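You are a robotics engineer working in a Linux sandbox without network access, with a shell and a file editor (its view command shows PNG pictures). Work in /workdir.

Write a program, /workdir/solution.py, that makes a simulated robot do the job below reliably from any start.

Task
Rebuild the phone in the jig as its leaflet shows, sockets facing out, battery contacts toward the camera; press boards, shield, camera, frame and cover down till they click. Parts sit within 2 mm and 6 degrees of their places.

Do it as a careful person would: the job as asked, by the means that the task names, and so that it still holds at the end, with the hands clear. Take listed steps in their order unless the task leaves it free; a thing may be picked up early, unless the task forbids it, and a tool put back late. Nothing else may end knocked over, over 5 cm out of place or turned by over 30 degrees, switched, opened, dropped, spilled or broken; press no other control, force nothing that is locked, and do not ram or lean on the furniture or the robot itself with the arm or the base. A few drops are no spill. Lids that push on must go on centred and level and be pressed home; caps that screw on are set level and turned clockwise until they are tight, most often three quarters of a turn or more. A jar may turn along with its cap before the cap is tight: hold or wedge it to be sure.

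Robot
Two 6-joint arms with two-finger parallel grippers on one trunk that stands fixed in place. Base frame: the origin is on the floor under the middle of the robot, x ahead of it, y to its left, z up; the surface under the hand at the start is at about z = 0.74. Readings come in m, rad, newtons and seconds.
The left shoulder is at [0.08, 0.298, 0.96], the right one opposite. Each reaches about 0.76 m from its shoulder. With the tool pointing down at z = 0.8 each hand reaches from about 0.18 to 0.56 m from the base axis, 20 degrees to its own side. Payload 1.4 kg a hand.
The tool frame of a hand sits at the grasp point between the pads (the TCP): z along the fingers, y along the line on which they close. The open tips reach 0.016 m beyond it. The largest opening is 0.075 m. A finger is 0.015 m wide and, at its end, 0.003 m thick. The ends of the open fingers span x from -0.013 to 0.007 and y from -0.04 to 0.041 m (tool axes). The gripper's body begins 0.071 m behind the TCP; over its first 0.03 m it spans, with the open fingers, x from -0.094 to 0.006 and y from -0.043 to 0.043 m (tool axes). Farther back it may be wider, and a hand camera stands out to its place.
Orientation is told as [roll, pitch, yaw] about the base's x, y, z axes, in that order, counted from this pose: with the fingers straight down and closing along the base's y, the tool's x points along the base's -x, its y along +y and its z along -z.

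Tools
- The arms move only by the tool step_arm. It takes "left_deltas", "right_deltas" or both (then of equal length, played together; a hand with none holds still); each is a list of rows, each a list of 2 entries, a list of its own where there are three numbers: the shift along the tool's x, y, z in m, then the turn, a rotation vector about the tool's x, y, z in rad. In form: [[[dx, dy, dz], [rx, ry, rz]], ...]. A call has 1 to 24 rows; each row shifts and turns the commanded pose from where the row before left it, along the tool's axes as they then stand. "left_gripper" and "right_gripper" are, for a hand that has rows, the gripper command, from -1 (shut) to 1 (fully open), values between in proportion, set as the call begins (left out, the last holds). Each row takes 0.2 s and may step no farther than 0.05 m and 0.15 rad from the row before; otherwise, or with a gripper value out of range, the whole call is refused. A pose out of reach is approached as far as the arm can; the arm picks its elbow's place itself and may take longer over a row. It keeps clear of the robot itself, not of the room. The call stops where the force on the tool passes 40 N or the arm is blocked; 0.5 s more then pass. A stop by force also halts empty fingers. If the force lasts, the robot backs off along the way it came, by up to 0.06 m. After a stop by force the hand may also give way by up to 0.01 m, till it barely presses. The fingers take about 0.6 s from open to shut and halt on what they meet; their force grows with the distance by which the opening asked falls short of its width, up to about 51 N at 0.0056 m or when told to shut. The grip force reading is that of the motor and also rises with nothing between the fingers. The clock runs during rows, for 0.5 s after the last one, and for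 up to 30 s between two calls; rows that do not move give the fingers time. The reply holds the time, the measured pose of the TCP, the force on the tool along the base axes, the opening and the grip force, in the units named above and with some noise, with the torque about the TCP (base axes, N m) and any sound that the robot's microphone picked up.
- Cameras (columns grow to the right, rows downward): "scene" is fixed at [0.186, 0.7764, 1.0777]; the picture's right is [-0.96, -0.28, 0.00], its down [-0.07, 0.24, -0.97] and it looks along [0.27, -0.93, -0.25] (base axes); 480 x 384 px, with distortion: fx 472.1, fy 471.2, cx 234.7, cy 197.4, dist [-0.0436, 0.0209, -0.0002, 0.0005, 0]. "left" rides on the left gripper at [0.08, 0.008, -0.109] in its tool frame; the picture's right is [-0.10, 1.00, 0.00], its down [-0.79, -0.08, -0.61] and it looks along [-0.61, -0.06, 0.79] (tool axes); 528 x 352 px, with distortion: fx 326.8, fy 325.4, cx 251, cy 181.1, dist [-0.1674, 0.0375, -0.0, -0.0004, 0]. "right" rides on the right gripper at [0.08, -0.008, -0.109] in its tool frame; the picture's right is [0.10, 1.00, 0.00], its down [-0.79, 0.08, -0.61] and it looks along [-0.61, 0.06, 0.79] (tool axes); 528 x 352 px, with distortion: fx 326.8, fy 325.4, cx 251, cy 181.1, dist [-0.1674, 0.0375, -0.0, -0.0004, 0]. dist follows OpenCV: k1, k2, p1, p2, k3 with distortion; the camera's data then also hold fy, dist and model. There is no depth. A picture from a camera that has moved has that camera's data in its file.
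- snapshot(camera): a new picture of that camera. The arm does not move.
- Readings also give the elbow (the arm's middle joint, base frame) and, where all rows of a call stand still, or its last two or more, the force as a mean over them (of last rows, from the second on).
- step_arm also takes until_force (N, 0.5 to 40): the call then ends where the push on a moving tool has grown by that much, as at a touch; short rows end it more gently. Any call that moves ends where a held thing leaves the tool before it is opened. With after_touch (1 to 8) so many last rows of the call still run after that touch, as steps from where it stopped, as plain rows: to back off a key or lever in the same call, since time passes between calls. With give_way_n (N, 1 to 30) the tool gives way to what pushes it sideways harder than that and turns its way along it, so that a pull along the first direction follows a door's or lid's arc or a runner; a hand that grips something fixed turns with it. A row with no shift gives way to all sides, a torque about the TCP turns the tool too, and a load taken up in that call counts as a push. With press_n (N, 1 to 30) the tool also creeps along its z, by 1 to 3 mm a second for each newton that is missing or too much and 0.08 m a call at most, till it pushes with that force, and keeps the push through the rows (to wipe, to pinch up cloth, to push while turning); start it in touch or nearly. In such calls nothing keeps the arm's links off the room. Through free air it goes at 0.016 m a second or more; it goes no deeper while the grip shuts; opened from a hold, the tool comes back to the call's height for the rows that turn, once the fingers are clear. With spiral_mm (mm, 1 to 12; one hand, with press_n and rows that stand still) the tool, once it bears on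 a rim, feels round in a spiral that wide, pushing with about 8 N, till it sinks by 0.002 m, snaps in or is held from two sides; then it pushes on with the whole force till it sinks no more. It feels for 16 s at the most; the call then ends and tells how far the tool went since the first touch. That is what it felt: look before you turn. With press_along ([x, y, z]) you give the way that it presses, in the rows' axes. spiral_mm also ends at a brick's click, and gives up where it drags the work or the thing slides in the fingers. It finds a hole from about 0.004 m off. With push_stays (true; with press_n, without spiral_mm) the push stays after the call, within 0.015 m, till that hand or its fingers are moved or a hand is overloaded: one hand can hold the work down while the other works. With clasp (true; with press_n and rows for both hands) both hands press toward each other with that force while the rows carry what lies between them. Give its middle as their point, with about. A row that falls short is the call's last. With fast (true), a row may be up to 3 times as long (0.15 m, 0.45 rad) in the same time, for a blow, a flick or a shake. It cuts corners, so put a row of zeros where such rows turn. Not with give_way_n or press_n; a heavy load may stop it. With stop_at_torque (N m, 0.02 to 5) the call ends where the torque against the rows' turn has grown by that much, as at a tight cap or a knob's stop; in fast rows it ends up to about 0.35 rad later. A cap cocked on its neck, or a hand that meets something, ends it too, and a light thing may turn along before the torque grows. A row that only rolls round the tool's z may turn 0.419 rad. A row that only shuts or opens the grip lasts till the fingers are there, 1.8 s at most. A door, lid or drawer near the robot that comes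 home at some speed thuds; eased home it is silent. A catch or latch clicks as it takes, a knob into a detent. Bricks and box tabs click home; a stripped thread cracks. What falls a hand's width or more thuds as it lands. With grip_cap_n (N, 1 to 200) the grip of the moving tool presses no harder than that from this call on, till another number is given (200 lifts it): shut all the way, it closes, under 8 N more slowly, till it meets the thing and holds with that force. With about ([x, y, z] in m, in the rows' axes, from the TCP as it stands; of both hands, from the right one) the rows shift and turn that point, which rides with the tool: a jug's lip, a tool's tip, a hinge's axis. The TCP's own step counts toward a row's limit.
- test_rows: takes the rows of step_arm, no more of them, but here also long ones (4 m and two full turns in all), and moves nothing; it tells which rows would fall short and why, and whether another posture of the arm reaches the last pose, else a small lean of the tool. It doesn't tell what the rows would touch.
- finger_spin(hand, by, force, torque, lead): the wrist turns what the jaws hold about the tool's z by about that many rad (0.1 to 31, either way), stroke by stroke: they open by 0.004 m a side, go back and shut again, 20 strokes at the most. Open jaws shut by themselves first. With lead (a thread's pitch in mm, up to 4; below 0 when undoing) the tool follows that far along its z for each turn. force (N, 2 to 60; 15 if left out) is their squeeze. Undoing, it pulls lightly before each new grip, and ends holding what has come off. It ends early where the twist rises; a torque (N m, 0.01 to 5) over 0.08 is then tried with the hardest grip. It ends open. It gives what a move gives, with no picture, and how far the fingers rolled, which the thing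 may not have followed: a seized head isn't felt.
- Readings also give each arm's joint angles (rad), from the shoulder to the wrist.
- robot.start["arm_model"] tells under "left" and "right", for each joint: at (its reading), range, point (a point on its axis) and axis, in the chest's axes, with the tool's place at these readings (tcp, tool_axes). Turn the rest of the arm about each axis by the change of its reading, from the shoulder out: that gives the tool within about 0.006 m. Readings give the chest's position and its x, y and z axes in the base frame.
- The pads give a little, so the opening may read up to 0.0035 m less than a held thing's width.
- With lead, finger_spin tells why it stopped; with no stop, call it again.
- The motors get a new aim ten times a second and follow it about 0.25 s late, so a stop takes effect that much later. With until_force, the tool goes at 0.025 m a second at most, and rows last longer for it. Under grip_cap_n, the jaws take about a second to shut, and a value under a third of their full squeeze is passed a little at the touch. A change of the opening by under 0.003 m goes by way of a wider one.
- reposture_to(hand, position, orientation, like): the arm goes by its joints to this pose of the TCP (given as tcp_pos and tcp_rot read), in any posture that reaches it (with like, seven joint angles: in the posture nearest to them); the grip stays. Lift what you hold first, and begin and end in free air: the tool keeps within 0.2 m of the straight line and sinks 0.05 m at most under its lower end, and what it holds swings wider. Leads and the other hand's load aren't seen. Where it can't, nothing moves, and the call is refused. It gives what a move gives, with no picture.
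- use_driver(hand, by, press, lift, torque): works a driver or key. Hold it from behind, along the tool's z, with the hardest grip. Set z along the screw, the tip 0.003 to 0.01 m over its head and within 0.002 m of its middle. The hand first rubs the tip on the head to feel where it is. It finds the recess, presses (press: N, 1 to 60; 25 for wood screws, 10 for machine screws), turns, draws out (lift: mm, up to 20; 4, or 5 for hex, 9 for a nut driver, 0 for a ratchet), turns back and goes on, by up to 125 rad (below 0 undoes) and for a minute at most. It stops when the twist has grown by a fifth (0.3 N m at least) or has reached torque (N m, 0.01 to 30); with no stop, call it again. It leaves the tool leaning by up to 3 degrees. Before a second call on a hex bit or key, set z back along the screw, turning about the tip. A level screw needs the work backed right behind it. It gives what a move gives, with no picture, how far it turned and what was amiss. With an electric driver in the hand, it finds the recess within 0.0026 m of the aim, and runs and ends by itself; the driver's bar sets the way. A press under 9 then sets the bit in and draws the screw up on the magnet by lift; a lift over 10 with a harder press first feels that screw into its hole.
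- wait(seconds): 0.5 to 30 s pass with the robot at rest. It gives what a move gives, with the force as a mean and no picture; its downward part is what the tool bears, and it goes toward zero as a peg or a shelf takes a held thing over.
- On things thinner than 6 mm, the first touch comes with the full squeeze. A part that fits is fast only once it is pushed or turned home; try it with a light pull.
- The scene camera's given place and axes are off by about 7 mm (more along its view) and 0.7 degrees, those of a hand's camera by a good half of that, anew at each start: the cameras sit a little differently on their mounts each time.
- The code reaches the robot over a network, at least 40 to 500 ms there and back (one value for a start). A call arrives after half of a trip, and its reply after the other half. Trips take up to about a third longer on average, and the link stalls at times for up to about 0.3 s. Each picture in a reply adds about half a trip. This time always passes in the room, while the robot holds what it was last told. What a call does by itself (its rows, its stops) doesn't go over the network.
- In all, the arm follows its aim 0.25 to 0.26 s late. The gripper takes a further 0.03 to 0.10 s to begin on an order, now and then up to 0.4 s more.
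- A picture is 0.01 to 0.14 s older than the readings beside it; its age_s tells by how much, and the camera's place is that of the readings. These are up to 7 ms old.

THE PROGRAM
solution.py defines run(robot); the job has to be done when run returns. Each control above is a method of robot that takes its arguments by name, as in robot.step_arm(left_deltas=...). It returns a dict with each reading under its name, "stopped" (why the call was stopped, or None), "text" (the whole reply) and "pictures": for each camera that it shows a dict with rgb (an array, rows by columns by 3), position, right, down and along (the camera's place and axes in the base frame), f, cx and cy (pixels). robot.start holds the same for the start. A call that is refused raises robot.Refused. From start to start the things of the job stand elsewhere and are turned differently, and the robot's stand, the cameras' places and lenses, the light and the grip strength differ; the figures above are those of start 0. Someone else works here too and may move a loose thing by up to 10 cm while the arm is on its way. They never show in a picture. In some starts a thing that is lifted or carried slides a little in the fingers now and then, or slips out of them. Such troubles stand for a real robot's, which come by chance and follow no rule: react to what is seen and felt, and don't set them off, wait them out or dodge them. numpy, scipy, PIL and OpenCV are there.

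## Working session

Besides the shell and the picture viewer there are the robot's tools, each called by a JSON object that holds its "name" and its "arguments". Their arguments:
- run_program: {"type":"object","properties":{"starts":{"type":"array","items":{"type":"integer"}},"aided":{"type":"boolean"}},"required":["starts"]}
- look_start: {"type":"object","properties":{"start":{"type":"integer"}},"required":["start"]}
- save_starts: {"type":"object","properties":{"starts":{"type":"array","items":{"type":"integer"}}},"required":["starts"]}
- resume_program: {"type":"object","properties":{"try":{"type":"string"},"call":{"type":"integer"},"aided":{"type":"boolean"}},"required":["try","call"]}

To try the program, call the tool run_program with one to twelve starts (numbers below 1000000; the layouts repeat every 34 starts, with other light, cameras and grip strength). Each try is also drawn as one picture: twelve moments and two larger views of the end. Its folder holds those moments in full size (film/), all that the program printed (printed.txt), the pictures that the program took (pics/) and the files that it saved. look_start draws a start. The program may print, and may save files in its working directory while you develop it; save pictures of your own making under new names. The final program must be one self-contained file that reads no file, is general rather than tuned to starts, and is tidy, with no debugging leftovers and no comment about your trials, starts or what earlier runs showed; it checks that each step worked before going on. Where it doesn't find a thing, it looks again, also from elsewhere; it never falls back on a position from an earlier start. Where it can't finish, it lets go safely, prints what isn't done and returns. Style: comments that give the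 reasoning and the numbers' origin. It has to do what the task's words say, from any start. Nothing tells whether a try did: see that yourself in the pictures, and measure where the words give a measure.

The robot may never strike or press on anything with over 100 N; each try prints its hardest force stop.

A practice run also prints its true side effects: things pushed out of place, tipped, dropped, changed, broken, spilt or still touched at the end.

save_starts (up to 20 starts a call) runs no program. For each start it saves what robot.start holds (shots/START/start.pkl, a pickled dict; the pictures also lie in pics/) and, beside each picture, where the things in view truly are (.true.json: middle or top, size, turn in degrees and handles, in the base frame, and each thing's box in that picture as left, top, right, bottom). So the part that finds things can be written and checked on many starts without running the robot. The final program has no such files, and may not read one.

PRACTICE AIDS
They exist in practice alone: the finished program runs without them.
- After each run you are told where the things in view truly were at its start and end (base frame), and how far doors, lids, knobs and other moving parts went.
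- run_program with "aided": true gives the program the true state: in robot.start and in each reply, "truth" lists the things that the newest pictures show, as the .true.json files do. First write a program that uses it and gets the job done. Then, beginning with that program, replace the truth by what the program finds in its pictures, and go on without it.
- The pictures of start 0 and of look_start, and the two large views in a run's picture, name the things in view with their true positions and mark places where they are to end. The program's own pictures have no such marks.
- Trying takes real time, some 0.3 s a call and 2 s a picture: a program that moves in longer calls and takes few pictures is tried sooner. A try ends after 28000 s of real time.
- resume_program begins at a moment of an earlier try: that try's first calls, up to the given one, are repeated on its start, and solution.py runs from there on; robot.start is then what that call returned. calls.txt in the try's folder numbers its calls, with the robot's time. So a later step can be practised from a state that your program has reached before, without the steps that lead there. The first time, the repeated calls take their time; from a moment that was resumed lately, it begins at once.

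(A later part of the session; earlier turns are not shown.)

```bash
cd /workdir; ls; wc -l src/*; cat src/a_geometry.py src/b_shapes.py
```

```text
V2.pkl
__pycache__
ba.py
ba2.py
bc.py
build.sh
bz.py
dev.py
devh.py
ed.py
exp1.py
exp10.py
exp11.py
exp12.py
exp2.py
exp3.py
exp4.py
exp5.py
exp6.py
exp7.py
exp8.py
exp9.py
greyV2.pkl
jigV2.pkl
kin.py
layouts.pkl
m_all.py
m_finger.py
mk.sh
models.py
mont.py
old
p1.py
p2.py
par.json
par2.json
par2a.json
pics
pm.py
prog.py
rect.py
runs
sh.sh
shots
solution.py
solution_fallback.py
src
start0
t24.py
t5.py
t_seek.py
t_seek2.py
tools.py
u1.py
u10.py
u11.py
u12.py
u13.py
u14.py
u15.py
u16.py
u17.py
u18.py
u19.py
u2.py
u20.py
u3.py
u4.py
u5.py
u6.py
u7.py
u8.py
u9.py
v
vis.py
whiteV3.pkl
zz.py
   83 src/a_geometry.py
  211 src/b_shapes.py
  311 src/c_vision.py
  275 src/d_arm.py
  294 src/e_bench.py
  522 src/f_job.py
 1696 total
import copy
import itertools
import re

import cv2
import numpy as np
from scipy.linalg import block_diag
from scipy.ndimage import gaussian_filter1d
from scipy.spatial import ConvexHull
from scipy.spatial.transform import Rotation


# ---------------------------------------------------------------------------------------------
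# Poses are 4 x 4 matrices in mm. A twist is a small shift (mm) followed by a turn (rad), and a
# spread is the covariance of such a twist.

DEGREES = np.repeat([1, 180 / np.pi], 3)        # shows a twist in mm and degrees


def turn(vector):
    return cv2.Rodrigues(np.array(vector, float))[0]


def pose(position=(0, 0, 0), axes=None, yaw=0.0):
    matrix = np.eye(4)
    matrix[:3, :3] = turn([0, 0, np.radians(yaw)]) if axes is None else axes
    matrix[:3, 3] = position
    return matrix


def inverse(matrix):
    return np.linalg.inv(matrix)


def apply(matrix, points):
    return np.asarray(points, float) @ matrix[:3, :3].T + matrix[:3, 3]


def from_twist(twist):
    return pose(twist[:3], turn(twist[3:]))


def to_twist(matrix):
    return np.r_[matrix[:3, 3], Rotation.from_matrix(matrix[:3, :3]).as_rotvec()]


def twist_between(start, end):
    """The shift and the turn from one pose to another, both along the room's axes."""
    return to_twist(pose(end[:3, 3] - start[:3, 3], end[:3, :3] @ start[:3, :3].T))


def moved(start, twist):
    return pose(start[:3, 3] + twist[:3], turn(twist[3:]) @ start[:3, :3])


def raised(start, height):
    return pose([0, 0, height]) @ start


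def adjoint(matrix):
    """Carries a twist from the axes of a pose into those that the pose is given in."""
    axes = matrix[:3, :3]
    return np.block([[axes, np.cross(matrix[:3, 3], axes, axisb=0, axisc=0)], [np.zeros((3, 3)), axes]])


def spread(shift, degrees):
    """A spread from standard deviations along and about the three axes."""
    return np.diag(np.r_[np.broadcast_to(shift, 3), np.radians(np.broadcast_to(degrees, 3))] ** 2)


def root(covariance):
    values, vectors = np.linalg.eigh(covariance)
    return vectors * np.sqrt(np.maximum(values, 0))


def yaw_of(matrix):
    return np.degrees(np.arctan2(matrix[1, 0], matrix[0, 0]))


def lean_of(matrix):
    return np.degrees(np.arccos(np.clip(matrix[2, 2], -1, 1)))


# ---------------------------------------------------------------------------------------------
# Shapes. Each thing is a few convex solids. Its origin is the middle of its underside, and its
# y runs toward the camera end of the phone. Sizes (mm) and colours (RGB) are measured from
# pictures of the hand cameras, to about 0.2 mm. A fourth colour entry of 1 marks a shiny face.

class Solid:
    """A convex body, from rings of corners that are listed upward: the planes that bound it, its edges and its colours."""

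    def __init__(self, rings, top, side=None):
        rings = np.asarray(rings, float)
        self.corners, self.count, self.level = rings.reshape(-1, 3), rings.shape[1], rings[-1, 0, 2]
        planes = ConvexHull(self.corners).equations
        self.planes = planes[np.unique(planes.round(4), axis=0, return_index=True)[1]]
        self.edges = np.concatenate([*np.stack([rings, np.roll(rings, -1, 1)], 2)[::-1], *np.stack([rings[:-1], rings[1:]], 2)])
        self.top = np.r_[top, 0][:4].astype(float)
        self.side = self.top * [0.7, 0.7, 0.7, 1] if side is None else np.r_[side, 0][:4].astype(float)
        if self.level - rings[0, 0, 2] < 0.1:
            self.edges = self.edges[:self.count]

    def placed(self, at):
        twin = copy.copy(self)
        twin.corners, twin.edges, twin.planes = apply(at, self.corners), apply(at, self.edges), self.planes @ inverse(at)
        twin.level = self.level + at[2, 3]
        return twin


def span(half_x, half_y, x=0.0, y=0.0):
    return x - half_x, x + half_x, y - half_y, y + half_y


def outline(limits, radius, steps):
    """The corners of a rectangle (left, right, near, far), themselves rounded in so many steps."""
    left, right, near, far = limits
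    radius = min(radius, (right - left) / 2 - 0.01, (far - near) / 2 - 0.01)
    centres = [(right - radius, far - radius), (left + radius, far - radius),
               (left + radius, near + radius), (right - radius, near + radius)]
    angles = np.linspace(0, np.pi / 2, steps + 1)
    return np.array([(x + radius * np.cos(angle), y + radius * np.sin(angle))
                     for quarter, (x, y) in enumerate(centres) for angle in angles + quarter * np.pi / 2])


def ring(corners, height):
    return np.c_[corners, np.full(len(corners), height)]


def prism(corners, low, high, top, side=None):
    return Solid([ring(corners, low), ring(corners, max(high, low + 0.004))], top, side)


def block(limits, low, high, top, side=None, radius=0.0):
    return prism(outline(limits, radius, 0 if radius == 0 else 2 if radius < 2 else 4), low, high, top, side)


def disc(radius, low, high, top, side=None, x=0.0, y=0.0):
    return block(span(radius, radius, x, y), low, high, top, side, radius)


def patch(limits, height, colour, radius=0.0):
    """Print on a face."""
    return block(limits, height, height, colour, colour, radius)


def wall(limits, radius, profile, top, side):
    """A wall inside a rounded rectangle. Its profile lists, from the foot up, a height and how far inside its two faces are."""
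    def inset(width):
        return outline(np.add(limits, [width, -width, width, -width]), max(0, radius - width), 3 * (radius > 0))

    return [Solid([ring([*inset(outer)[[i - 1, i]], *inset(inner)[[i, i - 1]]], height) for height, outer, inner in profile], top, side)
            for i in range(len(inset(0)))]


MAT_COLOUR = (108, 138, 115)
SILVER, SILVER_SIDE = (134, 132, 118, 1), (66, 70, 62, 1)
CHIP, DARK = (42, 43, 42), (22, 22, 21)
PINK, PINK_SIDE = (205, 140, 144), (115, 76, 75)
BOTH = (-1, 1)


def jig_shape():
    blue, steel, steel_side = (50, 68, 92), (120, 122, 115, 1), (75, 84, 84)
    solids = [block(span(41.8, 79.8), -24, -16.9, blue, (32, 50, 70), 5.5), block(span(22, 48), -16.9, 0, blue, blue)]
    solids += [disc(3, -15.35, -15.35, (130, 132, 130), x=36.1 * i, y=74.1 * j) for i in BOTH for j in BOTH]
    for j in BOTH:
        solids += [block(span(32.1, 7.05, y=54.95 * j), -16.9, 0.7, (62, 63, 59), steel_side),
                   block(span(32.1, 1.65, y=60.35 * j), 0.7, 1.35, steel, steel_side)]
        solids += [block(span(1.65, 5.4, 30.45 * i, 53.3 * j), 0.7, 1.35, steel, steel_side) for i in BOTH]
    return solids


def chassis_shape():
    gold, bed, rib, rib_side = (160, 128, 70), (62, 62, 52), (43, 43, 39), (26, 26, 23)
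    pockets = [(span(6, 8.65, -17.5, 46.5), 0), (span(7.5, 7.5, 0, 46.2), 0), (span(7.1, 7.1, 17.2, 46.85), 7.1),
               (span(13.5, 7.85, -10.4, -48.05), 0), (span(10, 7.85, 14.05, -48.05), 0), (span(21, 24.05, -4.45, -15.6), 0)]
    bevelled = [(3.1, 0, 0.85), (3.6, 0, 0.85), (4.9, 0, 0.1)]
    return [block(span(27.4, 57.5), 0, 3.1, (39, 38, 35), rib_side, 6.6),
            *wall(span(27.4, 57.5), 6.6, [(3.1, 0, 1.3), (4.2, 0, 1.3), (5.1, 0.9, 1.3)], rib, rib_side),
            *(piece for limits, radius in pockets for piece in wall(limits, radius, bevelled, rib, rib_side)),
            block((-24.7, 24.7, 10.9, 35.6), 3.1, 5, bed, DARK), block((18.6, 24.7, -19.1, 10.9), 3.1, 5, bed, DARK),
            patch(span(20.15, 23.2, -4.45, -15.6), 3.11, (135, 137, 135)),
            patch(span(15.6, 12.6, -4.4, -15.1), 3.14, (160, 162, 160), 1.5),
            patch(span(1.9, 1.05, -17.5, 46.5), 3.14, gold), patch(span(2.45, 1.05, 0, 46.2), 3.14, gold),
            patch(span(4.9, 1.05, -10.4, -48.05), 3.14, gold), patch(span(3.5, 1.05, 14.05, -48.05), 3.14, gold)]


def white_board_shape():
    posts = [(2.8, 4.35, -56, -14), (3.3, 3.3, 40, -14), (5.8, 3.85, 22, -60), (6.35, 4.1, 34, 56),
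             (3.85, 3.8, -8, -14), (8.4, 3.8, -42, -60), (16.9, 7.1, -46, 54.4), (1.85, 5.9, -24.55, 29.2)]
    return [block(span(84.55, 84.55), 0, 5.6, (165, 165, 162), (100, 104, 95), 5.6),
            *(block(span(*post), 5.6, 13.5, PINK, PINK_SIDE) for post in posts)]


def grey_board_shape():
    return [block(span(84.65, 99.8), 0, 5.6, (105, 108, 112, 1), (70, 72, 75, 1), 5.6),
            block(span(15, 12.1, 0, -76), 5.6, 13.5, PINK, PINK_SIDE)]


def logic_shape():
    teal, teal_side, fence = (42, 78, 72), (34, 60, 54), (150, 150, 140, 1)
    return [block((-24.55, 24.55, 2.05, 27.1), 0, 0.75, teal, teal_side), block((18.45, 24.55, -27.1, 2.05), 0, 0.75, teal, teal_side),
            block(span(8, 7.1, 13, 14.85), 0.75, 3.1, SILVER, SILVER_SIDE),
            block(span(8.2, 6, -11.1, 14.85), 0.75, 2.4, fence, fence), patch(span(7.8, 5.6, -11.1, 14.85), 2.4, (38, 42, 42))]


def shield_shape():
    return [block(span(10.25, 8.3), 0, 2.65, (155, 155, 138, 1), SILVER_SIDE),
            *(patch(span(0.4, 0.4, 3.5 * i, -4.3), 2.65, CHIP) for i in range(-2, 3))]


def buzzer_shape():
    return [disc(5.35, 0, 4.45, (140, 112, 60, 1), (80, 65, 31, 1)), disc(3.65, 4.45, 4.45, CHIP, CHIP)]


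def earphone_shape():
    return [block(span(4.4, 6.9), 0, 4.7, (50, 82, 126), (34, 51, 75)), patch(span(3.45, 1.65, -0.45, -3.3), 4.7, (125, 105, 60, 1))]


def camera_shape():
    return [block(span(5.9, 5.9), 0, 5.15, SILVER, SILVER_SIDE), disc(4.35, 5.15, 7.1, (45, 45, 45), (28, 28, 28)),
            disc(2.35, 7.1, 7.1, (50, 58, 68))]


def speaker_shape():
    return [block(span(8.35, 6.05), 0, 4.65, (40, 41, 37), (33, 33, 29)),
            patch(span(7.35, 5.1), 4.67, (130, 130, 120, 1), 2.6), patch(span(5.55, 3.35), 4.7, (55, 57, 58), 1.9)]


def port_shape():
    return [block(span(12.05, 6.3), 0, 0.95, (44, 96, 47), (40, 76, 40)),
            block(span(4.4, 3.55, 0.5, -3.15), 0.95, 3.95, SILVER, SILVER_SIDE),
            block(span(4.4, 2.85, 0.4, 3.3), 0.95, 3.8, CHIP, DARK), block(span(1.8, 1.8, -8.6), 0.95, 2.35, (120, 100, 50))]


def frame_shape():
    white = (165, 171, 162)         # top and sides alike: the steps between them show in few lights
    left, right, near, far = -25.3, 16.15, -39.3, 8.25      # the battery's window
    deck = outline(span(27.6, 57.75), 6.7, 3)
    pieces = [np.vstack([deck[deck[:, 1] > 0], [(-27.6, far), (27.6, far)]]),
              np.vstack([deck[deck[:, 1] < 0], [(27.6, near), (-27.6, near)]]),
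              outline((-27.6, left, near, far), 0, 0), outline((right, 27.6, near, far), 0, 0)]
    screws = [(-21.5, 49.55), (-21.5, 13.9), (21.4, 29.75), (21.4, 13.9), (20.35, -42.5), (-0.05, -53.35)]
    return [*wall(span(29.7, 59.8), 8.85, [(0, 0, 1.6), (3.45, 0, 1.6)], white, white),
            *wall(span(27.6, 57.75), 6.7, [(3.45, 0, 1.2), (6.75, 0, 1.2)], white, white),
            *(prism(piece, 6.75, 7.7, white, white) for piece in pieces),
            patch(span(6.6, 6, 0, 46.1), 7.7, (70, 55, 58, 1)),
            *(patch(span(0.95, 0.95, x, y), 7.7, (65, 68, 62)) for x, y in screws)]


def battery_shape():
    yellow = (125, 128, 40)
    return [block(span(19.7, 22.8), 0, 6.05, (42, 42, 38), (30, 33, 30), 0.85),
            patch((-18.75, 18.75, -22.3, -17.3), 6.05, yellow), patch((-11.6, 11.6, -2.1, 6.1), 6.05, yellow),
            patch((-17.15, -5.9, 19, 22.7), 6.05, (135, 110, 60))]      # the contacts, at the end of +y


def cover_shape():
    red = (140, 45, 45)
    return [block(span(29.25, 59.35), 0, 4.85, red, red, 8.55),
            patch(span(5.35, 5.35, 0.05, 46.4), 4.85, (40, 36, 36, 1), 4), disc(1.9, 4.85, 4.85, (190, 185, 165), x=11.15, y=46.5)]


def fingers_shape(gap):
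    """Both fingers along the tool's axes; their side toward the camera is flat, at x = 6.5."""
    grey = (52, 54, 53)
    # For each cross section: z, x of the back, how far the inner face recedes, thickness.
    sections = [(16, -5.8, 0, 2.8), (-10.6, -28, 0.6, 6.9), (-45, -61.8, 3.5, 18.4), (-80, -90, 3.5, 23)]
    solids = []
    for side in BOTH:
        rings = [[(back, side * (gap / 2 + inner), z), (6.5, side * (gap / 2 + inner), z),
                  (6.5, side * (gap / 2 + inner + thick), z), (back, side * (gap / 2 + inner + 1), z)]
                 for z, back, inner, thick in sections]
        tip, shank, base = (Solid([upper, lower], grey, grey) for lower, upper in zip(rings, rings[1:]))
        shank.edges, base.edges = shank.edges[8:], base.edges[:0]       # the base only hides things
        solids += [tip, shank, base]
    return solids


class Thing:
    """A shape, its pose and the spread of that. The pose of what a hand carries is in its camera's axes."""

    def __init__(self, name, solids):
        self.name = name
        self.pose, self.spread, self.carried = None, np.zeros((6, 6)), False
        self.reshape(solids)

    def reshape(self, solids):
        self.solids = solids
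        self.edges = np.concatenate([solid.edges for solid in solids])
        self.corners = np.concatenate([solid.corners for solid in solids])
        self.height = self.corners[:, 2].max()
```

```bash
cd /workdir; cat src/c_vision.py src/d_arm.py
```

```text
# ---------------------------------------------------------------------------------------------
# Seeing. The readings are off by more than the parts may be, so every pose that matters comes
# from laying the shapes' edges over those of a picture.

class Picture:
    """A picture, addressed in the pixels of an ideal pinhole camera centred on its axis."""

    def __init__(self, data):
        self.rgb = np.asarray(data["rgb"], np.float32)
        self.f = data["f"]
        self.scale = np.array([data["f"], data.get("fy", data["f"])])
        self.centre = np.array([data["cx"], data["cy"]])
        self.dist = data.get("dist", np.zeros(5))
        axes = np.array([data["right"], data["down"], data["along"]]).T
        self.pose = pose(1000 * np.array(data["position"]), Rotation.from_matrix(axes).as_matrix())

    def halved(self):
        small = copy.copy(self)
        small.rgb, small.f, small.scale, small.centre = cv2.pyrDown(self.rgb), self.f / 2, self.scale / 2, self.centre / 2
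        return small

    def project(self, points):
        return self.f * points[..., :2] / np.maximum(points[..., 2:], 1.0)

    def pixels(self, uv):
        k1, k2, p1, p2, k3 = self.dist
        x, y = uv[..., 0] / self.f, uv[..., 1] / self.f
        r2 = np.minimum(x * x + y * y, 2.0)         # the lens's polynomial folds back far outside the picture
        radial = 1 + r2 * (k1 + r2 * (k2 + r2 * k3))
        bent = np.stack([x * radial + 2 * p1 * x * y + p2 * (r2 + 2 * x * x),
                         y * radial + 2 * p2 * x * y + p1 * (r2 + 2 * y * y)], -1)
        return bent * self.scale + self.centre

    def inside(self, uv, margin=2):
        xy = self.pixels(uv)
        return ((xy >= margin) & (xy <= np.array(self.rgb.shape[1::-1]) - 1 - margin)).all(-1)

    def sample(self, uv):
        xy = self.pixels(uv).astype(np.float32)
        return cv2.remap(self.rgb, xy, None, cv2.INTER_CUBIC, borderMode=cv2.BORDER_REPLICATE)


def cast(rays, placed):
    """Depth, colour and owner of what each ray (x / z, y / z) meets first, of (thing, pose in the camera)."""
    shape = rays.shape[:-1]
    u, v = np.ascontiguousarray(rays.reshape(-1, 2).T)
    rays = np.array([u, v, np.ones(len(u))])
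    depth, owner = np.full(len(u), 1e6), np.full(len(u), -1)
    colour = np.tile(np.r_[MAT_COLOUR, 0.0], (len(u), 1))
    for index, (thing, at) in enumerate(placed):
        for solid in thing.solids:
            corners = apply(at, solid.corners)
            box = corners[:, :2] / np.maximum(corners[:, 2:], 1.0)
            low, high = box.min(0), box.max(0)
            near = np.flatnonzero((u >= low[0]) & (u <= high[0]) & (v >= low[1]) & (v <= high[1]))
            normals = solid.planes[:, :3] @ at[:3, :3].T
            outside = solid.planes[:, 3] - normals @ at[:3, 3]
            front = outside > 0
            if not len(near) or not front.any():
                continue
            # In terms of 1 / depth, a ray enters at the least value of the faces turned to the camera.
            nearness = (normals / -outside[:, None]) @ rays[:, near]
            face, enter = nearness[front].argmin(0), nearness[front].min(0)
            hit = (enter > nearness[~front].max(0)) & (enter * depth[near] > 1)
            depth[near[hit]], owner[near[hit]] = 1 / enter[hit], index
            upward = solid.planes[front, 2][face[hit]] > 0.4
            colour[near[hit]] = np.where(upward[:, None], solid.top, solid.side)
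    return depth.reshape(shape), colour.reshape(shape + (4,)), owner.reshape(shape)


class Edges:
    """Points on the visible edges of the first few placed things, and where the picture has each."""

    SPACING = 3.5       # px between the points of an edge
    STEP = 0.5          # px between the samples of a profile across it
    HALF = 6            # samples to either side that make up a profile; the lens blurs by about 1 px

    def __init__(self, picture, placed, count, reach):
        rows = np.vstack([self.strew(picture, *placed[index], index) for index in range(count)])
        rows = rows[picture.inside(picture.project(rows[:, :3]), 4)]
        uv, normal = picture.project(rows[:, :3]), rows[:, [4, 3]] * [1, -1]
        depth, colour, _ = cast(self.across(uv, normal, np.array([-0.05, 0.05])) / picture.f, placed)
        seen = (depth.min(1) > rows[:, 2] - 0.3) & (np.abs(colour[:, 0] - colour[:, 1]).max(1) > 12)
        self.points, self.uv, self.normal = rows[seen, :3], uv[seen], normal[seen]
        self.weight, self.owner = rows[seen, 5], rows[seen, 6].astype(int)
        self.place = self.worth = np.zeros((0, 3))
        if seen.any():
            self.find(picture, placed, reach, colour[seen, :, 3].max(1) > 0)

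    def strew(self, picture, thing, at, index):
        """Rows of: point in the camera, direction in the picture, weight, index."""
        ends = apply(at, thing.edges)
        ends = ends[ends[:, :, 2].min(1) > 10]
        line = np.diff(picture.project(ends), axis=1)[:, 0]
        length = np.linalg.norm(line, axis=1)
        count = np.where(length < 0.8, 0, np.maximum(1, np.round(length / self.SPACING))).astype(int)
        which = np.repeat(np.arange(len(ends)), count)
        share = (np.arange(len(which)) - np.repeat(np.cumsum(count) - count, count) + 0.5) / count[which]
        start, end = ends[which, 0], ends[which, 1]
        along = share * start[:, 2] / (share * start[:, 2] + (1 - share) * end[:, 2])
        return np.c_[start + along[:, None] * (end - start), line[which] / length[which, None],
                     np.minimum(1, length[which] / count[which] / self.SPACING), np.full(len(which), index)]

    @staticmethod
    def across(uv, normal, offsets):
        return uv[:, None] + offsets[:, None] * normal[:, None]

    def find(self, picture, placed, reach, shiny):
        """Sets the three best places of each point along its normal (px), and their worth (0 to 1)."""
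        step, half, extra = self.STEP, self.HALF, round(reach / self.STEP)
        offsets = np.arange(-half, half + 1) * step
        window = np.exp(-0.5 * (offsets / 2.0) ** 2)

        # The change of colour to be expected across the edge, neighbouring edges included.
        near = self.across(self.uv, self.normal, (np.arange(-half - 1, half + 1) + 0.5) * step)
        expected = np.diff(cast(near / picture.f, placed)[1][..., :3], axis=1)
        expected = gaussian_filter1d(expected, 0.9 / step, axis=1, mode="constant")
        size = np.sqrt((expected ** 2).sum(2) @ window)[:, None] + 1e-3

        # The change found in the picture, averaged along the edge against the grain.
        far = self.across(self.uv, self.normal, (np.arange(-half - extra - 1, half + extra + 1) + 0.5) * step)
        along = (self.normal[:, ::-1] * [-1, 1])[:, None]
        found = sum(picture.sample(far + side * along) for side in (-1.2, 0, 1.2)) / 3
        found = gaussian_filter1d(np.diff(found, axis=1), 0.5 / step, axis=1)
        found = np.lib.stride_tricks.sliding_window_view(found, len(window), axis=1)
        response = np.einsum("nsck,nkc->ns", found, window[:, None] * expected) / size
        energy = np.sqrt(np.einsum("nsck,nsck,k->ns", found, found, window))
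        gain = response / size

        # A shiny face may mirror anything, so a plain step of any colour counts as its edge too.
        bump = np.exp(-0.5 * (offsets / 0.9) ** 2)
        plain = np.linalg.norm(found[shiny] @ (bump * window / np.sqrt(window @ bump ** 2)), axis=2)
        odd = plain.max(1) > 1.4 * response[shiny].max(1)
        odd_rows = np.flatnonzero(shiny)[odd]
        response[odd_rows], gain[shiny] = plain[odd], 1
        self.weight[odd_rows] *= 0.5

        # A peak is worth more the more alike the profiles are, in form and, within what light does, in size.
        before, middle, after = response[:, :-2], response[:, 1:-1], response[:, 2:]
        likeness, gain = middle / (energy[:, 1:-1] + 1), gain[:, 1:-1]
        worth = (np.clip((likeness - 0.45) / 0.35, 0, 1) * np.clip((gain - 0.15) / 0.35, 0, 1)
                 * np.clip(4 / np.maximum(gain, 1e-3) - 0.5, 0.3, 1) * np.clip(middle / 10, 0, 1))
        worth *= (middle > before) & (middle >= after)
        place = step * (np.arange(1 - extra, extra) + 0.5 * (after - before) / np.maximum(2 * middle - after - before, 1e-6))
        best = np.argsort(-worth, axis=1)[:, :3]
        self.worth = np.take_along_axis(worth, best, 1) * self.weight[:, None]
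        self.place = np.where(self.worth > 0, np.take_along_axis(place, best, 1), 0)

    def slopes(self, picture, frame):
        """How far each point moves along its normal (px) for a twist of that frame."""
        depth = self.points[:, 2:]
        pull = picture.f * np.c_[self.normal / depth, -(self.normal * self.points[:, :2]).sum(1, keepdims=True) / depth ** 2]
        pull = pull @ frame[:3, :3]
        return np.c_[pull, np.cross(apply(inverse(frame), self.points), pull)]


def agreement(place, worth, shift, scale):
    """For points shifted so: the weight and the place of the peak that suits each best."""
    weights = worth / (1 + ((place - shift[:, None]) / scale) ** 2) ** 2
    best = weights.argmax(1), np.arange(len(place))
    return weights[best[::-1]], place[best[::-1]]


def refine(slopes, place, worth, centre, start, scales):
    """A robust fit of unknowns that are expected at centre, give or take 1. Gives them, their score, their precision."""
    unknowns = start
    for scale in scales:
        weights, places = agreement(place, worth, slopes @ unknowns, scale)
        weighted = slopes.T * (weights / scale ** 2)
        precision = weighted @ slopes + np.eye(len(start))
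        unknowns = np.linalg.solve(precision, weighted @ places + centre)
    score = agreement(place, worth, slopes @ unknowns, 1.5 * scales[-1])[0].sum() - 0.5 * np.sum((unknowns - centre) ** 2)
    return unknowns, score, precision


def explore(slopes, place, worth, centre):
    """The same where wrong edges may lie nearer than the right ones: refines the best of many random guesses."""
    guesses = centre + np.random.default_rng(0).standard_normal((1200, len(centre))) * np.linspace(0.3, 1.5, 1200)[:, None]
    some = slice(None, None, 1 + len(place) // 250)
    misses = place[some] - (guesses @ slopes[some].T)[..., None]
    scores = (worth[some] / (1 + misses ** 2 / 6) ** 2).max(2).sum(1) - 0.5 * ((guesses - centre) ** 2).sum(1)
    starts = [np.zeros(len(centre)), *guesses[np.argsort(-scores)[:10]]]
    return max((refine(slopes, place, worth, centre, start, (3, 2.2, 1.6, 1.2, 1, 0.8)) for start in starts), key=lambda fit: fit[1])[0]


class View:
    """The poses of a camera and of the traced things that explain a picture best. Other things only hide these."""

    def __init__(self, picture, camera, pivot, camera_spread, traced, others=(), guess=None):
        self.picture, self.traced, self.others = picture, list(traced), list(others)
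        self.first_camera, self.pivot = camera, pose(pivot)
        self.first_poses = [thing.pose for thing in traced]
        # Six unknowns for the camera (about the pivot) and for each thing, in units of their spreads.
        self.roots = [root(camera_spread)] + [root(thing.spread) for thing in traced]
        self.unknowns = np.zeros((len(self.roots), 6)) if guess is None else guess
        self.update()
        for level, reach in ((picture.halved(), 11), (picture, 7), (picture, 3), (picture, 2.5)):
            self.fit(level, reach)

    def update(self):
        twists = [from_twist(factor @ unknowns) for factor, unknowns in zip(self.roots, self.unknowns)]
        self.camera = self.pivot @ twists[0] @ inverse(self.pivot) @ self.first_camera
        self.poses = [first @ twist for first, twist in zip(self.first_poses, twists[1:])]
        room = inverse(self.camera)
        poses = self.poses + [thing.pose for thing in self.others]
        self.placed = [(thing, at if thing.carried else room @ at) for thing, at in zip(self.traced + self.others, poses)]

    def fit(self, picture, reach):
        edges = Edges(picture, self.placed, len(self.traced), reach)
        standing = ~np.array([thing.carried for thing in self.traced])[edges.owner]
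        blocks = [-edges.slopes(picture, inverse(self.camera) @ self.pivot) * standing[:, None]]
        blocks += [edges.slopes(picture, at) * (edges.owner == index)[:, None]
                   for index, (_, at) in enumerate(self.placed[:len(self.traced)])]
        blocks = [block_slopes @ factor for block_slopes, factor in zip(blocks, self.roots)]

        # Whatever may be more than 1 px off is first sought by itself, the camera before the things.
        steps, shift = np.zeros_like(self.unknowns), np.zeros(len(edges.place))
        for index, slopes in enumerate(blocks if reach > 3 else []):
            rows = slopes.any(1)
            if rows.any() and np.sqrt((slopes[rows] ** 2).sum(1).mean()) > 1:
                steps[index] = explore(slopes[rows], edges.place[rows] - shift[rows, None], edges.worth[rows], -self.unknowns[index])
                shift += slopes @ steps[index]
        slopes = np.hstack(blocks)
        steps, _, precision = refine(slopes, edges.place, edges.worth, -self.unknowns.ravel(), steps.ravel(),
                                              (1.5, 1.2, 1, 0.8, 0.7, 0.7))
        self.unknowns = self.unknowns + steps.reshape(-1, 6)
        factors = block_diag(*self.roots)
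        self.covariance = factors @ np.linalg.solve(precision, factors.T)
        self.found = np.bincount(edges.owner, agreement(edges.place, edges.worth, slopes @ steps, 1.0)[0], len(self.traced))
        self.sought = np.bincount(edges.owner, edges.weight, len(self.traced))
        # A third of the edges finds a peak by chance, so a fit gains nothing by bringing more of them into view.
        self.merit = self.found.sum() - 0.3 * self.sought.sum() - 0.5 * np.sum(self.unknowns ** 2)
        self.update()

    def support(self, *things):
        """The share of those things' edges that the picture bears out."""
        which = [self.traced.index(thing) for thing in things]
        return self.found[which].sum() / (self.sought[which].sum() + 1)

    def spread_of(self, thing=None):
        first = 0 if thing is None else 6 * self.traced.index(thing) + 6
        return self.covariance[first:first + 6, first:first + 6]

    def pose_of(self, thing):
        return self.poses[self.traced.index(thing)]


def best_view(picture, camera, pivot, camera_spread, traced, others=(), good=0.6, restarts=6):
    """Edges are sought within 22 px only, so where the first fit is poor it is begun anew elsewhere."""
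    best = View(picture, camera, pivot, camera_spread, traced, others)
    random = np.random.default_rng(0)
    for _ in range(restarts):
        if best.support(*traced) > good:
            break
        guess = 1.3 * random.standard_normal(best.unknowns.shape)
        best = max(best, View(picture, camera, pivot, camera_spread, traced, others, guess), key=lambda view: view.merit)
    return best
< truncated lines 258-301 >
...ant, radius, ground)
                _, score, _, cell = cv2.minMaxLoc(cv2.matchTemplate(area, template, cv2.TM_CCOEFF_NORMED))
                found.append((score, pose([*(self.corner + self.cell * (np.array(cell) + [column, row])), foot], yaw=yaw)))
        kept = []
        for _, at in sorted(found, key=lambda pair: -pair[0]):
            if len(kept) < count and all(np.linalg.norm(to_twist(inverse(other) @ at) * [1, 1, 1, 0, 0, reach]) > 0.4 * reach
                                         for other in kept):
                kept.append(at)
        return kept


# ---------------------------------------------------------------------------------------------
# Moving. "Tool" is the TCP as it is read, "hand" is where the fingers truly are.

TABLE = 740.0
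CRUISE = 825.0          # height of the TCP between places: 45 mm under the tips is left above the finished phone
DOWN = np.diag([-1.0, 1.0, -1.0])
# Between the tips' corners on the camera's side, the lowest ones when tilted. They touch 1.4 mm beyond their visible end.
TIP = np.array([6.5, 0.0, 17.4])


class Trouble(Exception):
    """A step did not work; it may work from a new look."""


def tool_axes(heading, tilt):
    """Fingers that close level and lean from straight down toward that heading (degrees)."""
    return turn([0, 0, np.radians(heading)]) @ turn([0, -np.radians(tilt), 0]) @ DOWN


def line(start, end, step=40.0):
    """Poses from start to end, within the 50 mm and 0.15 rad that a row may take."""
    twist = twist_between(start, end)
    count = int(max(1, np.ceil(np.linalg.norm(twist[:3]) / step), np.ceil(np.linalg.norm(twist[3:]) / 0.13)))
    return [moved(start, twist * (i + 1) / count) for i in range(count)]


class Linkage:
    """An arm's joints, as robot.start tells them."""

    def __init__(self, start, side):
        model = start["arm_model"][side]
        chest = pose(1000 * np.array(start["chest position"]), np.array(start["chest axes"]).T)
        self.used = [i for i, (low, high) in enumerate(model["range"]) if high > low]
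        self.rest, self.range = np.array(model["at"])[self.used], np.array(model["range"])[self.used]
        self.points = apply(chest, 1000 * np.array(model["point"])[self.used])
        axes = np.array(model["axis"])[self.used] @ chest[:3, :3].T
        self.axes = axes / np.linalg.norm(axes, axis=1, keepdims=True)
        self.tool = chest @ pose(1000 * np.array(model["tcp"]), Rotation.from_matrix(np.array(model["tool_axes"]).T).as_matrix())

    def forward(self, joints):
        """The tool's pose, and its twist for each joint's turn."""
        chain, points, axes = np.eye(4), [], []
        for point, axis, angle in zip(self.points, self.axes, joints - self.rest):
            points.append(apply(chain, point))
            axes.append(chain[:3, :3] @ axis)
            rotation = turn(axis * angle)
            chain = chain @ pose(point - rotation @ point, rotation)
        tool = chain @ self.tool
        return tool, np.vstack([np.cross(axes, tool[:3, 3] - np.array(points)).T, np.transpose(axes)])

    def solve(self, tool, joints=None):
        """The joints that come nearest to that pose, and by how much they miss it (mm, with 200 mm to a rad)."""
        joints, weights = self.rest if joints is None else joints, np.repeat([1, 200], 3)
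        for _ in range(25):
            reached, jacobian = self.forward(joints)
            miss, jacobian = weights * twist_between(reached, tool), weights[:, None] * jacobian
            if np.linalg.norm(miss) < 0.05:
                break
            step = np.linalg.solve(jacobian.T @ jacobian + 10 * np.eye(6), jacobian.T @ miss)
            joints = np.clip(joints + step / max(1, np.abs(step).max() / 0.4), *self.range.T)
        return joints, np.linalg.norm(miss)

    def reaches(self, tool):
        """With room for the command to lead the tool. With its elbow bent by under 0.7 rad the arm does not keep still."""
        joints, miss = self.solve(tool)
        return miss < 0.3 and joints[2] > 0.6 and (np.abs(joints[:, None] - self.range) > 0.06).all()


class ReadingError:
    """The twist about the TCP that takes the camera from where it is read to where it is.

    It is a Gaussian process over the pictures so far. Its parts: offsets of the joints (the stated
    2 to 6 degrees), the camera's mount, a sag that changes smoothly with posture, a drift from
    picture to picture, the links' bending while the hand pushes (0.4 mm a newton), and the error in
    the first fix of the site that is looked at.
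    """

    JOINTS, MOUNT, SITE = 0.028, spread(4, 0.4), spread((12, 12, 0.3), (0.05, 0.05, 2))
    SAG, NEAR_SAG, DRIFT, BENDING = spread(2.5, 0.4), spread(0.5, 0.1), spread(0.4, 0.06), spread(0.8, 0.2)

    def __init__(self, linkage, mount):
        self.linkage, self.mount = linkage, mount
        self.samples, self.errors, self.noises = [], [], []
        self.inverse_kernel, self.kernel = np.zeros((0, 0)), np.zeros((0, 0))

    def sample(self, joints, site, age, pushing):
        tool, jacobian = self.linkage.forward(joints)
        pivot = pose(-tool[:3, 3])
        return dict(joints=joints, time=len(self.samples) - 1 + age, fix=site.fix, pushing=pushing,
                    arm=np.hstack([self.JOINTS * jacobian, adjoint(pivot @ tool @ self.mount) @ np.sqrt(self.MOUNT)]),
                    site=adjoint(pivot @ site.base.pose) @ np.sqrt(self.SITE))

    def covariance(self, a, b):
        apart = np.sum((a["joints"] - b["joints"]) ** 2)
        return (a["arm"] @ b["arm"].T + (a["fix"] is b["fix"]) * a["site"] @ b["site"].T
                + self.SAG * np.exp(-apart / (2 * 0.7 ** 2)) + self.NEAR_SAG * np.exp(-apart / (2 * 0.15 ** 2))
                + self.DRIFT * 0.5 ** abs(a["time"] - b["time"])
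                + self.BENDING * a["pushing"] * b["pushing"] * 0.8 ** abs(a["time"] - b["time"]))

    def with_samples(self, sample):
        return np.hstack([np.zeros((6, 0))] + [self.covariance(sample, other) for other in self.samples])

    def learn(self, joints, site, error, noise, pushing=False):
        sample = self.sample(joints, site, 1, pushing)
        cross = self.with_samples(sample)
        self.kernel = np.block([[self.kernel, cross.T], [cross, self.covariance(sample, sample) + noise]])
        self.inverse_kernel = np.linalg.inv(self.kernel)
        self.samples.append(sample)
        self.errors.extend(error)

    def predict(self, joints, site, age=0, pushing=False):
        """The error and its spread; age counts the pictures since the last one."""
        sample = self.sample(joints, site, age, pushing)
        cross = self.with_samples(sample)
        gain = cross @ self.inverse_kernel
        return gain @ np.array(self.errors), self.covariance(sample, sample) - gain @ cross.T


class Arm:
    STIFFNESS = 1000 * np.array([80, 80, 80, 12, 10, 10])       # N mm a rad, from the force read at known leads
    PLAY = 0.0055       # rad by which the first joint's motor turns before the arm follows; no weight takes that up

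    def __init__(self, robot, side, sounds):
        self.robot, self.side, self.sounds = robot, side, sounds
        self.linkage = Linkage(robot.start, side)
        self.slack, self.swing = 0.0, self.linkage.rest[0]
        self.read(robot.start)
        self.command, self.held = self.tool, None
        self.sag, self.load = None, np.zeros(3)         # while in touch: the command's lead before, and the push since
        picture = Picture(robot.start["pictures"][side])
        self.mount = inverse(self.tool) @ picture.pose
        self.error = ReadingError(self.linkage, self.mount)

        # The fingers' place before the camera is found from their own edges, as that of a carried thing.
        self.fingers = Thing("fingers", fingers_shape(self.gap))
        self.fingers.pose, self.fingers.carried = inverse(self.mount) @ pose([0, 0, -2]), True
        self.fingers.spread = spread((4, 3, 5), 0.4)
        view = best_view(picture, picture.pose, self.tool[:3, 3], spread(0, 0), [self.fingers], good=0.7)
        self.fingers.pose, self.fingers.spread = view.pose_of(self.fingers), view.spread_of(self.fingers)

    def read(self, reply):
        side = self.side
        axes = Rotation.from_euler("xyz", reply[side + "_tcp_rot"]).as_matrix() @ DOWN
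        tool = pose(1000 * np.array(reply[side + "_tcp_pos"]), axes)
        # The joints' own readings are rounded to 0.5 mm at the tips; the tool's is finer.
        self.joints = self.linkage.solve(tool, np.array(reply[side + "_joint angles"])[self.linkage.used])[0]
        self.slack = np.clip(self.slack + self.swing - self.joints[0], -self.PLAY / 2, self.PLAY / 2)
        self.swing = self.joints[0]
        self.tool = moved(tool, self.slack * self.linkage.forward(self.joints)[1][:, 0])
        self.gap, self.force = 1000 * reply[side + "_finger_gap"], np.array(reply[side + "_force"])
        self.listen(reply)

    def listen(self, reply):
        for heard in re.findall("heard: (.*)", reply.get("text", "")):
            self.sounds.extend(re.findall("[a-z]+", heard))

    def picture(self):
        # Shut on nothing, the pads give way by about 1 mm each while the gap reads 0.
        self.fingers.reshape(fingers_shape(self.gap if self.gap > 0.2 else -2))
        reply = self.robot.snapshot(camera=self.side)
        self.listen(reply)
        return Picture(reply["pictures"][self.side])

    @property
    def pushing(self):
        return self.sag is not None

    def camera(self, site, age=0):
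        """Where the camera truly is, and the spread of that about the TCP."""
        error, error_spread = self.error.predict(self.joints, site, age, self.pushing)
        return moved(self.tool, error) @ self.mount, error_spread

    def hand(self, site):
        return self.camera(site)[0] @ self.fingers.pose

    def tool_for(self, hand, site):
        """The reading at which the hand will truly have that pose."""
        true_tool = tool = hand @ inverse(self.mount @ self.fingers.pose)
        joints = None
        for _ in range(2):
            joints = self.linkage.solve(tool, joints)[0]
            tool = moved(true_tool, -self.error.predict(joints, site)[0])
        return tool

    def command_turned(self, change):
        joints = self.linkage.solve(self.command, self.joints)[0]
        return self.linkage.forward(joints + change)[0] @ inverse(self.linkage.forward(joints)[0]) @ self.command

    def move(self, poses, gap=None):
        """Commands those poses in turn. After a stop the command is the reading."""
        options = {} if gap is None else {self.side + "_gripper": float(np.clip(gap / 37.5 - 1, -1, 1))}
        for first in range(0, len(poses), 24):
            rows, before = [], self.command
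            for target in poses[first:first + 24]:
                twist, self.command = to_twist(inverse(self.command) @ target), target
                rows.append([(twist[:3] / 1000).tolist(), twist[3:].tolist()])
            try:
                reply = self.robot.step_arm(**{self.side + "_deltas": rows}, **options)
            except self.robot.Refused as refusal:
                self.command = before
                raise Trouble(refusal) from None
            self.read(reply)
            if reply["stopped"]:
                self.command, self.sag, self.load = self.tool, None, np.zeros(3)
                raise Trouble(reply["stopped"])

    def grip(self, gap):
        self.move([self.command] * 2, gap)

    def travel(self, tool, gap=None):
        """Straight up to the cruising height, then by the joints to a place at or above it."""
        start = raised(self.command, max(0, CRUISE - self.command[2, 3]))
        tool = raised(tool, max(0, CRUISE - tool[2, 3]))
        first, last = self.linkage.solve(start, self.joints)[0], self.linkage.solve(tool)[0]
        poses = line(self.command, start, 15)
        count = int(np.ceil(np.abs(last - first).max() / 0.085))
        for share in np.linspace(0, 1, count + 1)[1:]:
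            between = self.linkage.forward(first + share * (last - first))[0]
            poses += line(poses[-1], raised(between, max(0, CRUISE - between[2, 3])), 45)
        self.move(poses, gap)

    def shift(self, tool, step=8):
        """Moves the command by what the reading lacks of that pose, so that the sag stays allowed for."""
        self.move(line(self.command, moved(self.command, twist_between(self.tool, tool)), step))

    def step(self, miss, frame, window):
        """Adds most of a missing twist (mm and degrees, in that frame) to the command.

        The joints stick and then jump by 1 to 3 mm at the tips, so they are turned as little as will
        do. The window tells how much each entry of the twist matters.
        """
        slopes = adjoint(inverse(frame) @ pose(self.tool[:3, 3])) @ self.linkage.forward(self.joints)[1]
        slopes *= (DEGREES / window)[:, None]
        change = np.linalg.solve(slopes.T @ slopes + np.diag(0.03 * (slopes ** 2).sum(0)), slopes.T @ (miss / window))
        self.move(line(self.command, self.command_turned(0.8 * change), 5))

    def creep(self, tool, frame, window):
        """Steps toward a reading till it is missed by less than the window, or till something is heard."""
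        heard = len(self.sounds)
        for _ in range(10):
            miss = DEGREES * to_twist(inverse(frame) @ tool @ inverse(self.tool) @ frame)
            if (np.abs(miss) < window).all() or len(self.sounds) > heard:
                return
            self.step(miss, frame, np.array(window))

    def expect_touch(self):
        if not self.pushing:
            self.sag = twist_between(self.tool, self.command)

    def bear(self, force):
        """Has the fingertips push with that much more force (N) than before the first call.

        Merely lowering the command would bend the soft wrist and let the tips slide off. So each
        joint's command leads by its share of the torque, divided by its stiffness.
        """
        self.expect_touch()
        tool, jacobian = self.linkage.forward(self.joints)
        change, self.load = force - self.load, np.array(force, float)
        torque = jacobian.T @ np.r_[change, np.cross(tool[:3, :3] @ TIP, change)]
        target = self.command_turned(torque / self.STIFFNESS)
        self.move(line(self.command, target, 6) + [target])

    def relax(self, gap=None):
        """Ends a push: the command leads the reading as it did in free air."""
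        target = moved(self.tool, self.sag) if self.pushing else self.command
        self.sag, self.load = None, np.zeros(3)
        self.move(line(self.command, target, 15) + [target], gap)

    def lift(self, height):
        """Rises from among the parts. The shoulder has the most friction; it goes first, or the tips would swing out."""
        if self.pushing:
            self.relax()
        first = self.command_turned([0, -0.03, 0, 0, 0, 0])
        self.move([first] + line(first, raised(self.command, height + 10), 10))
```

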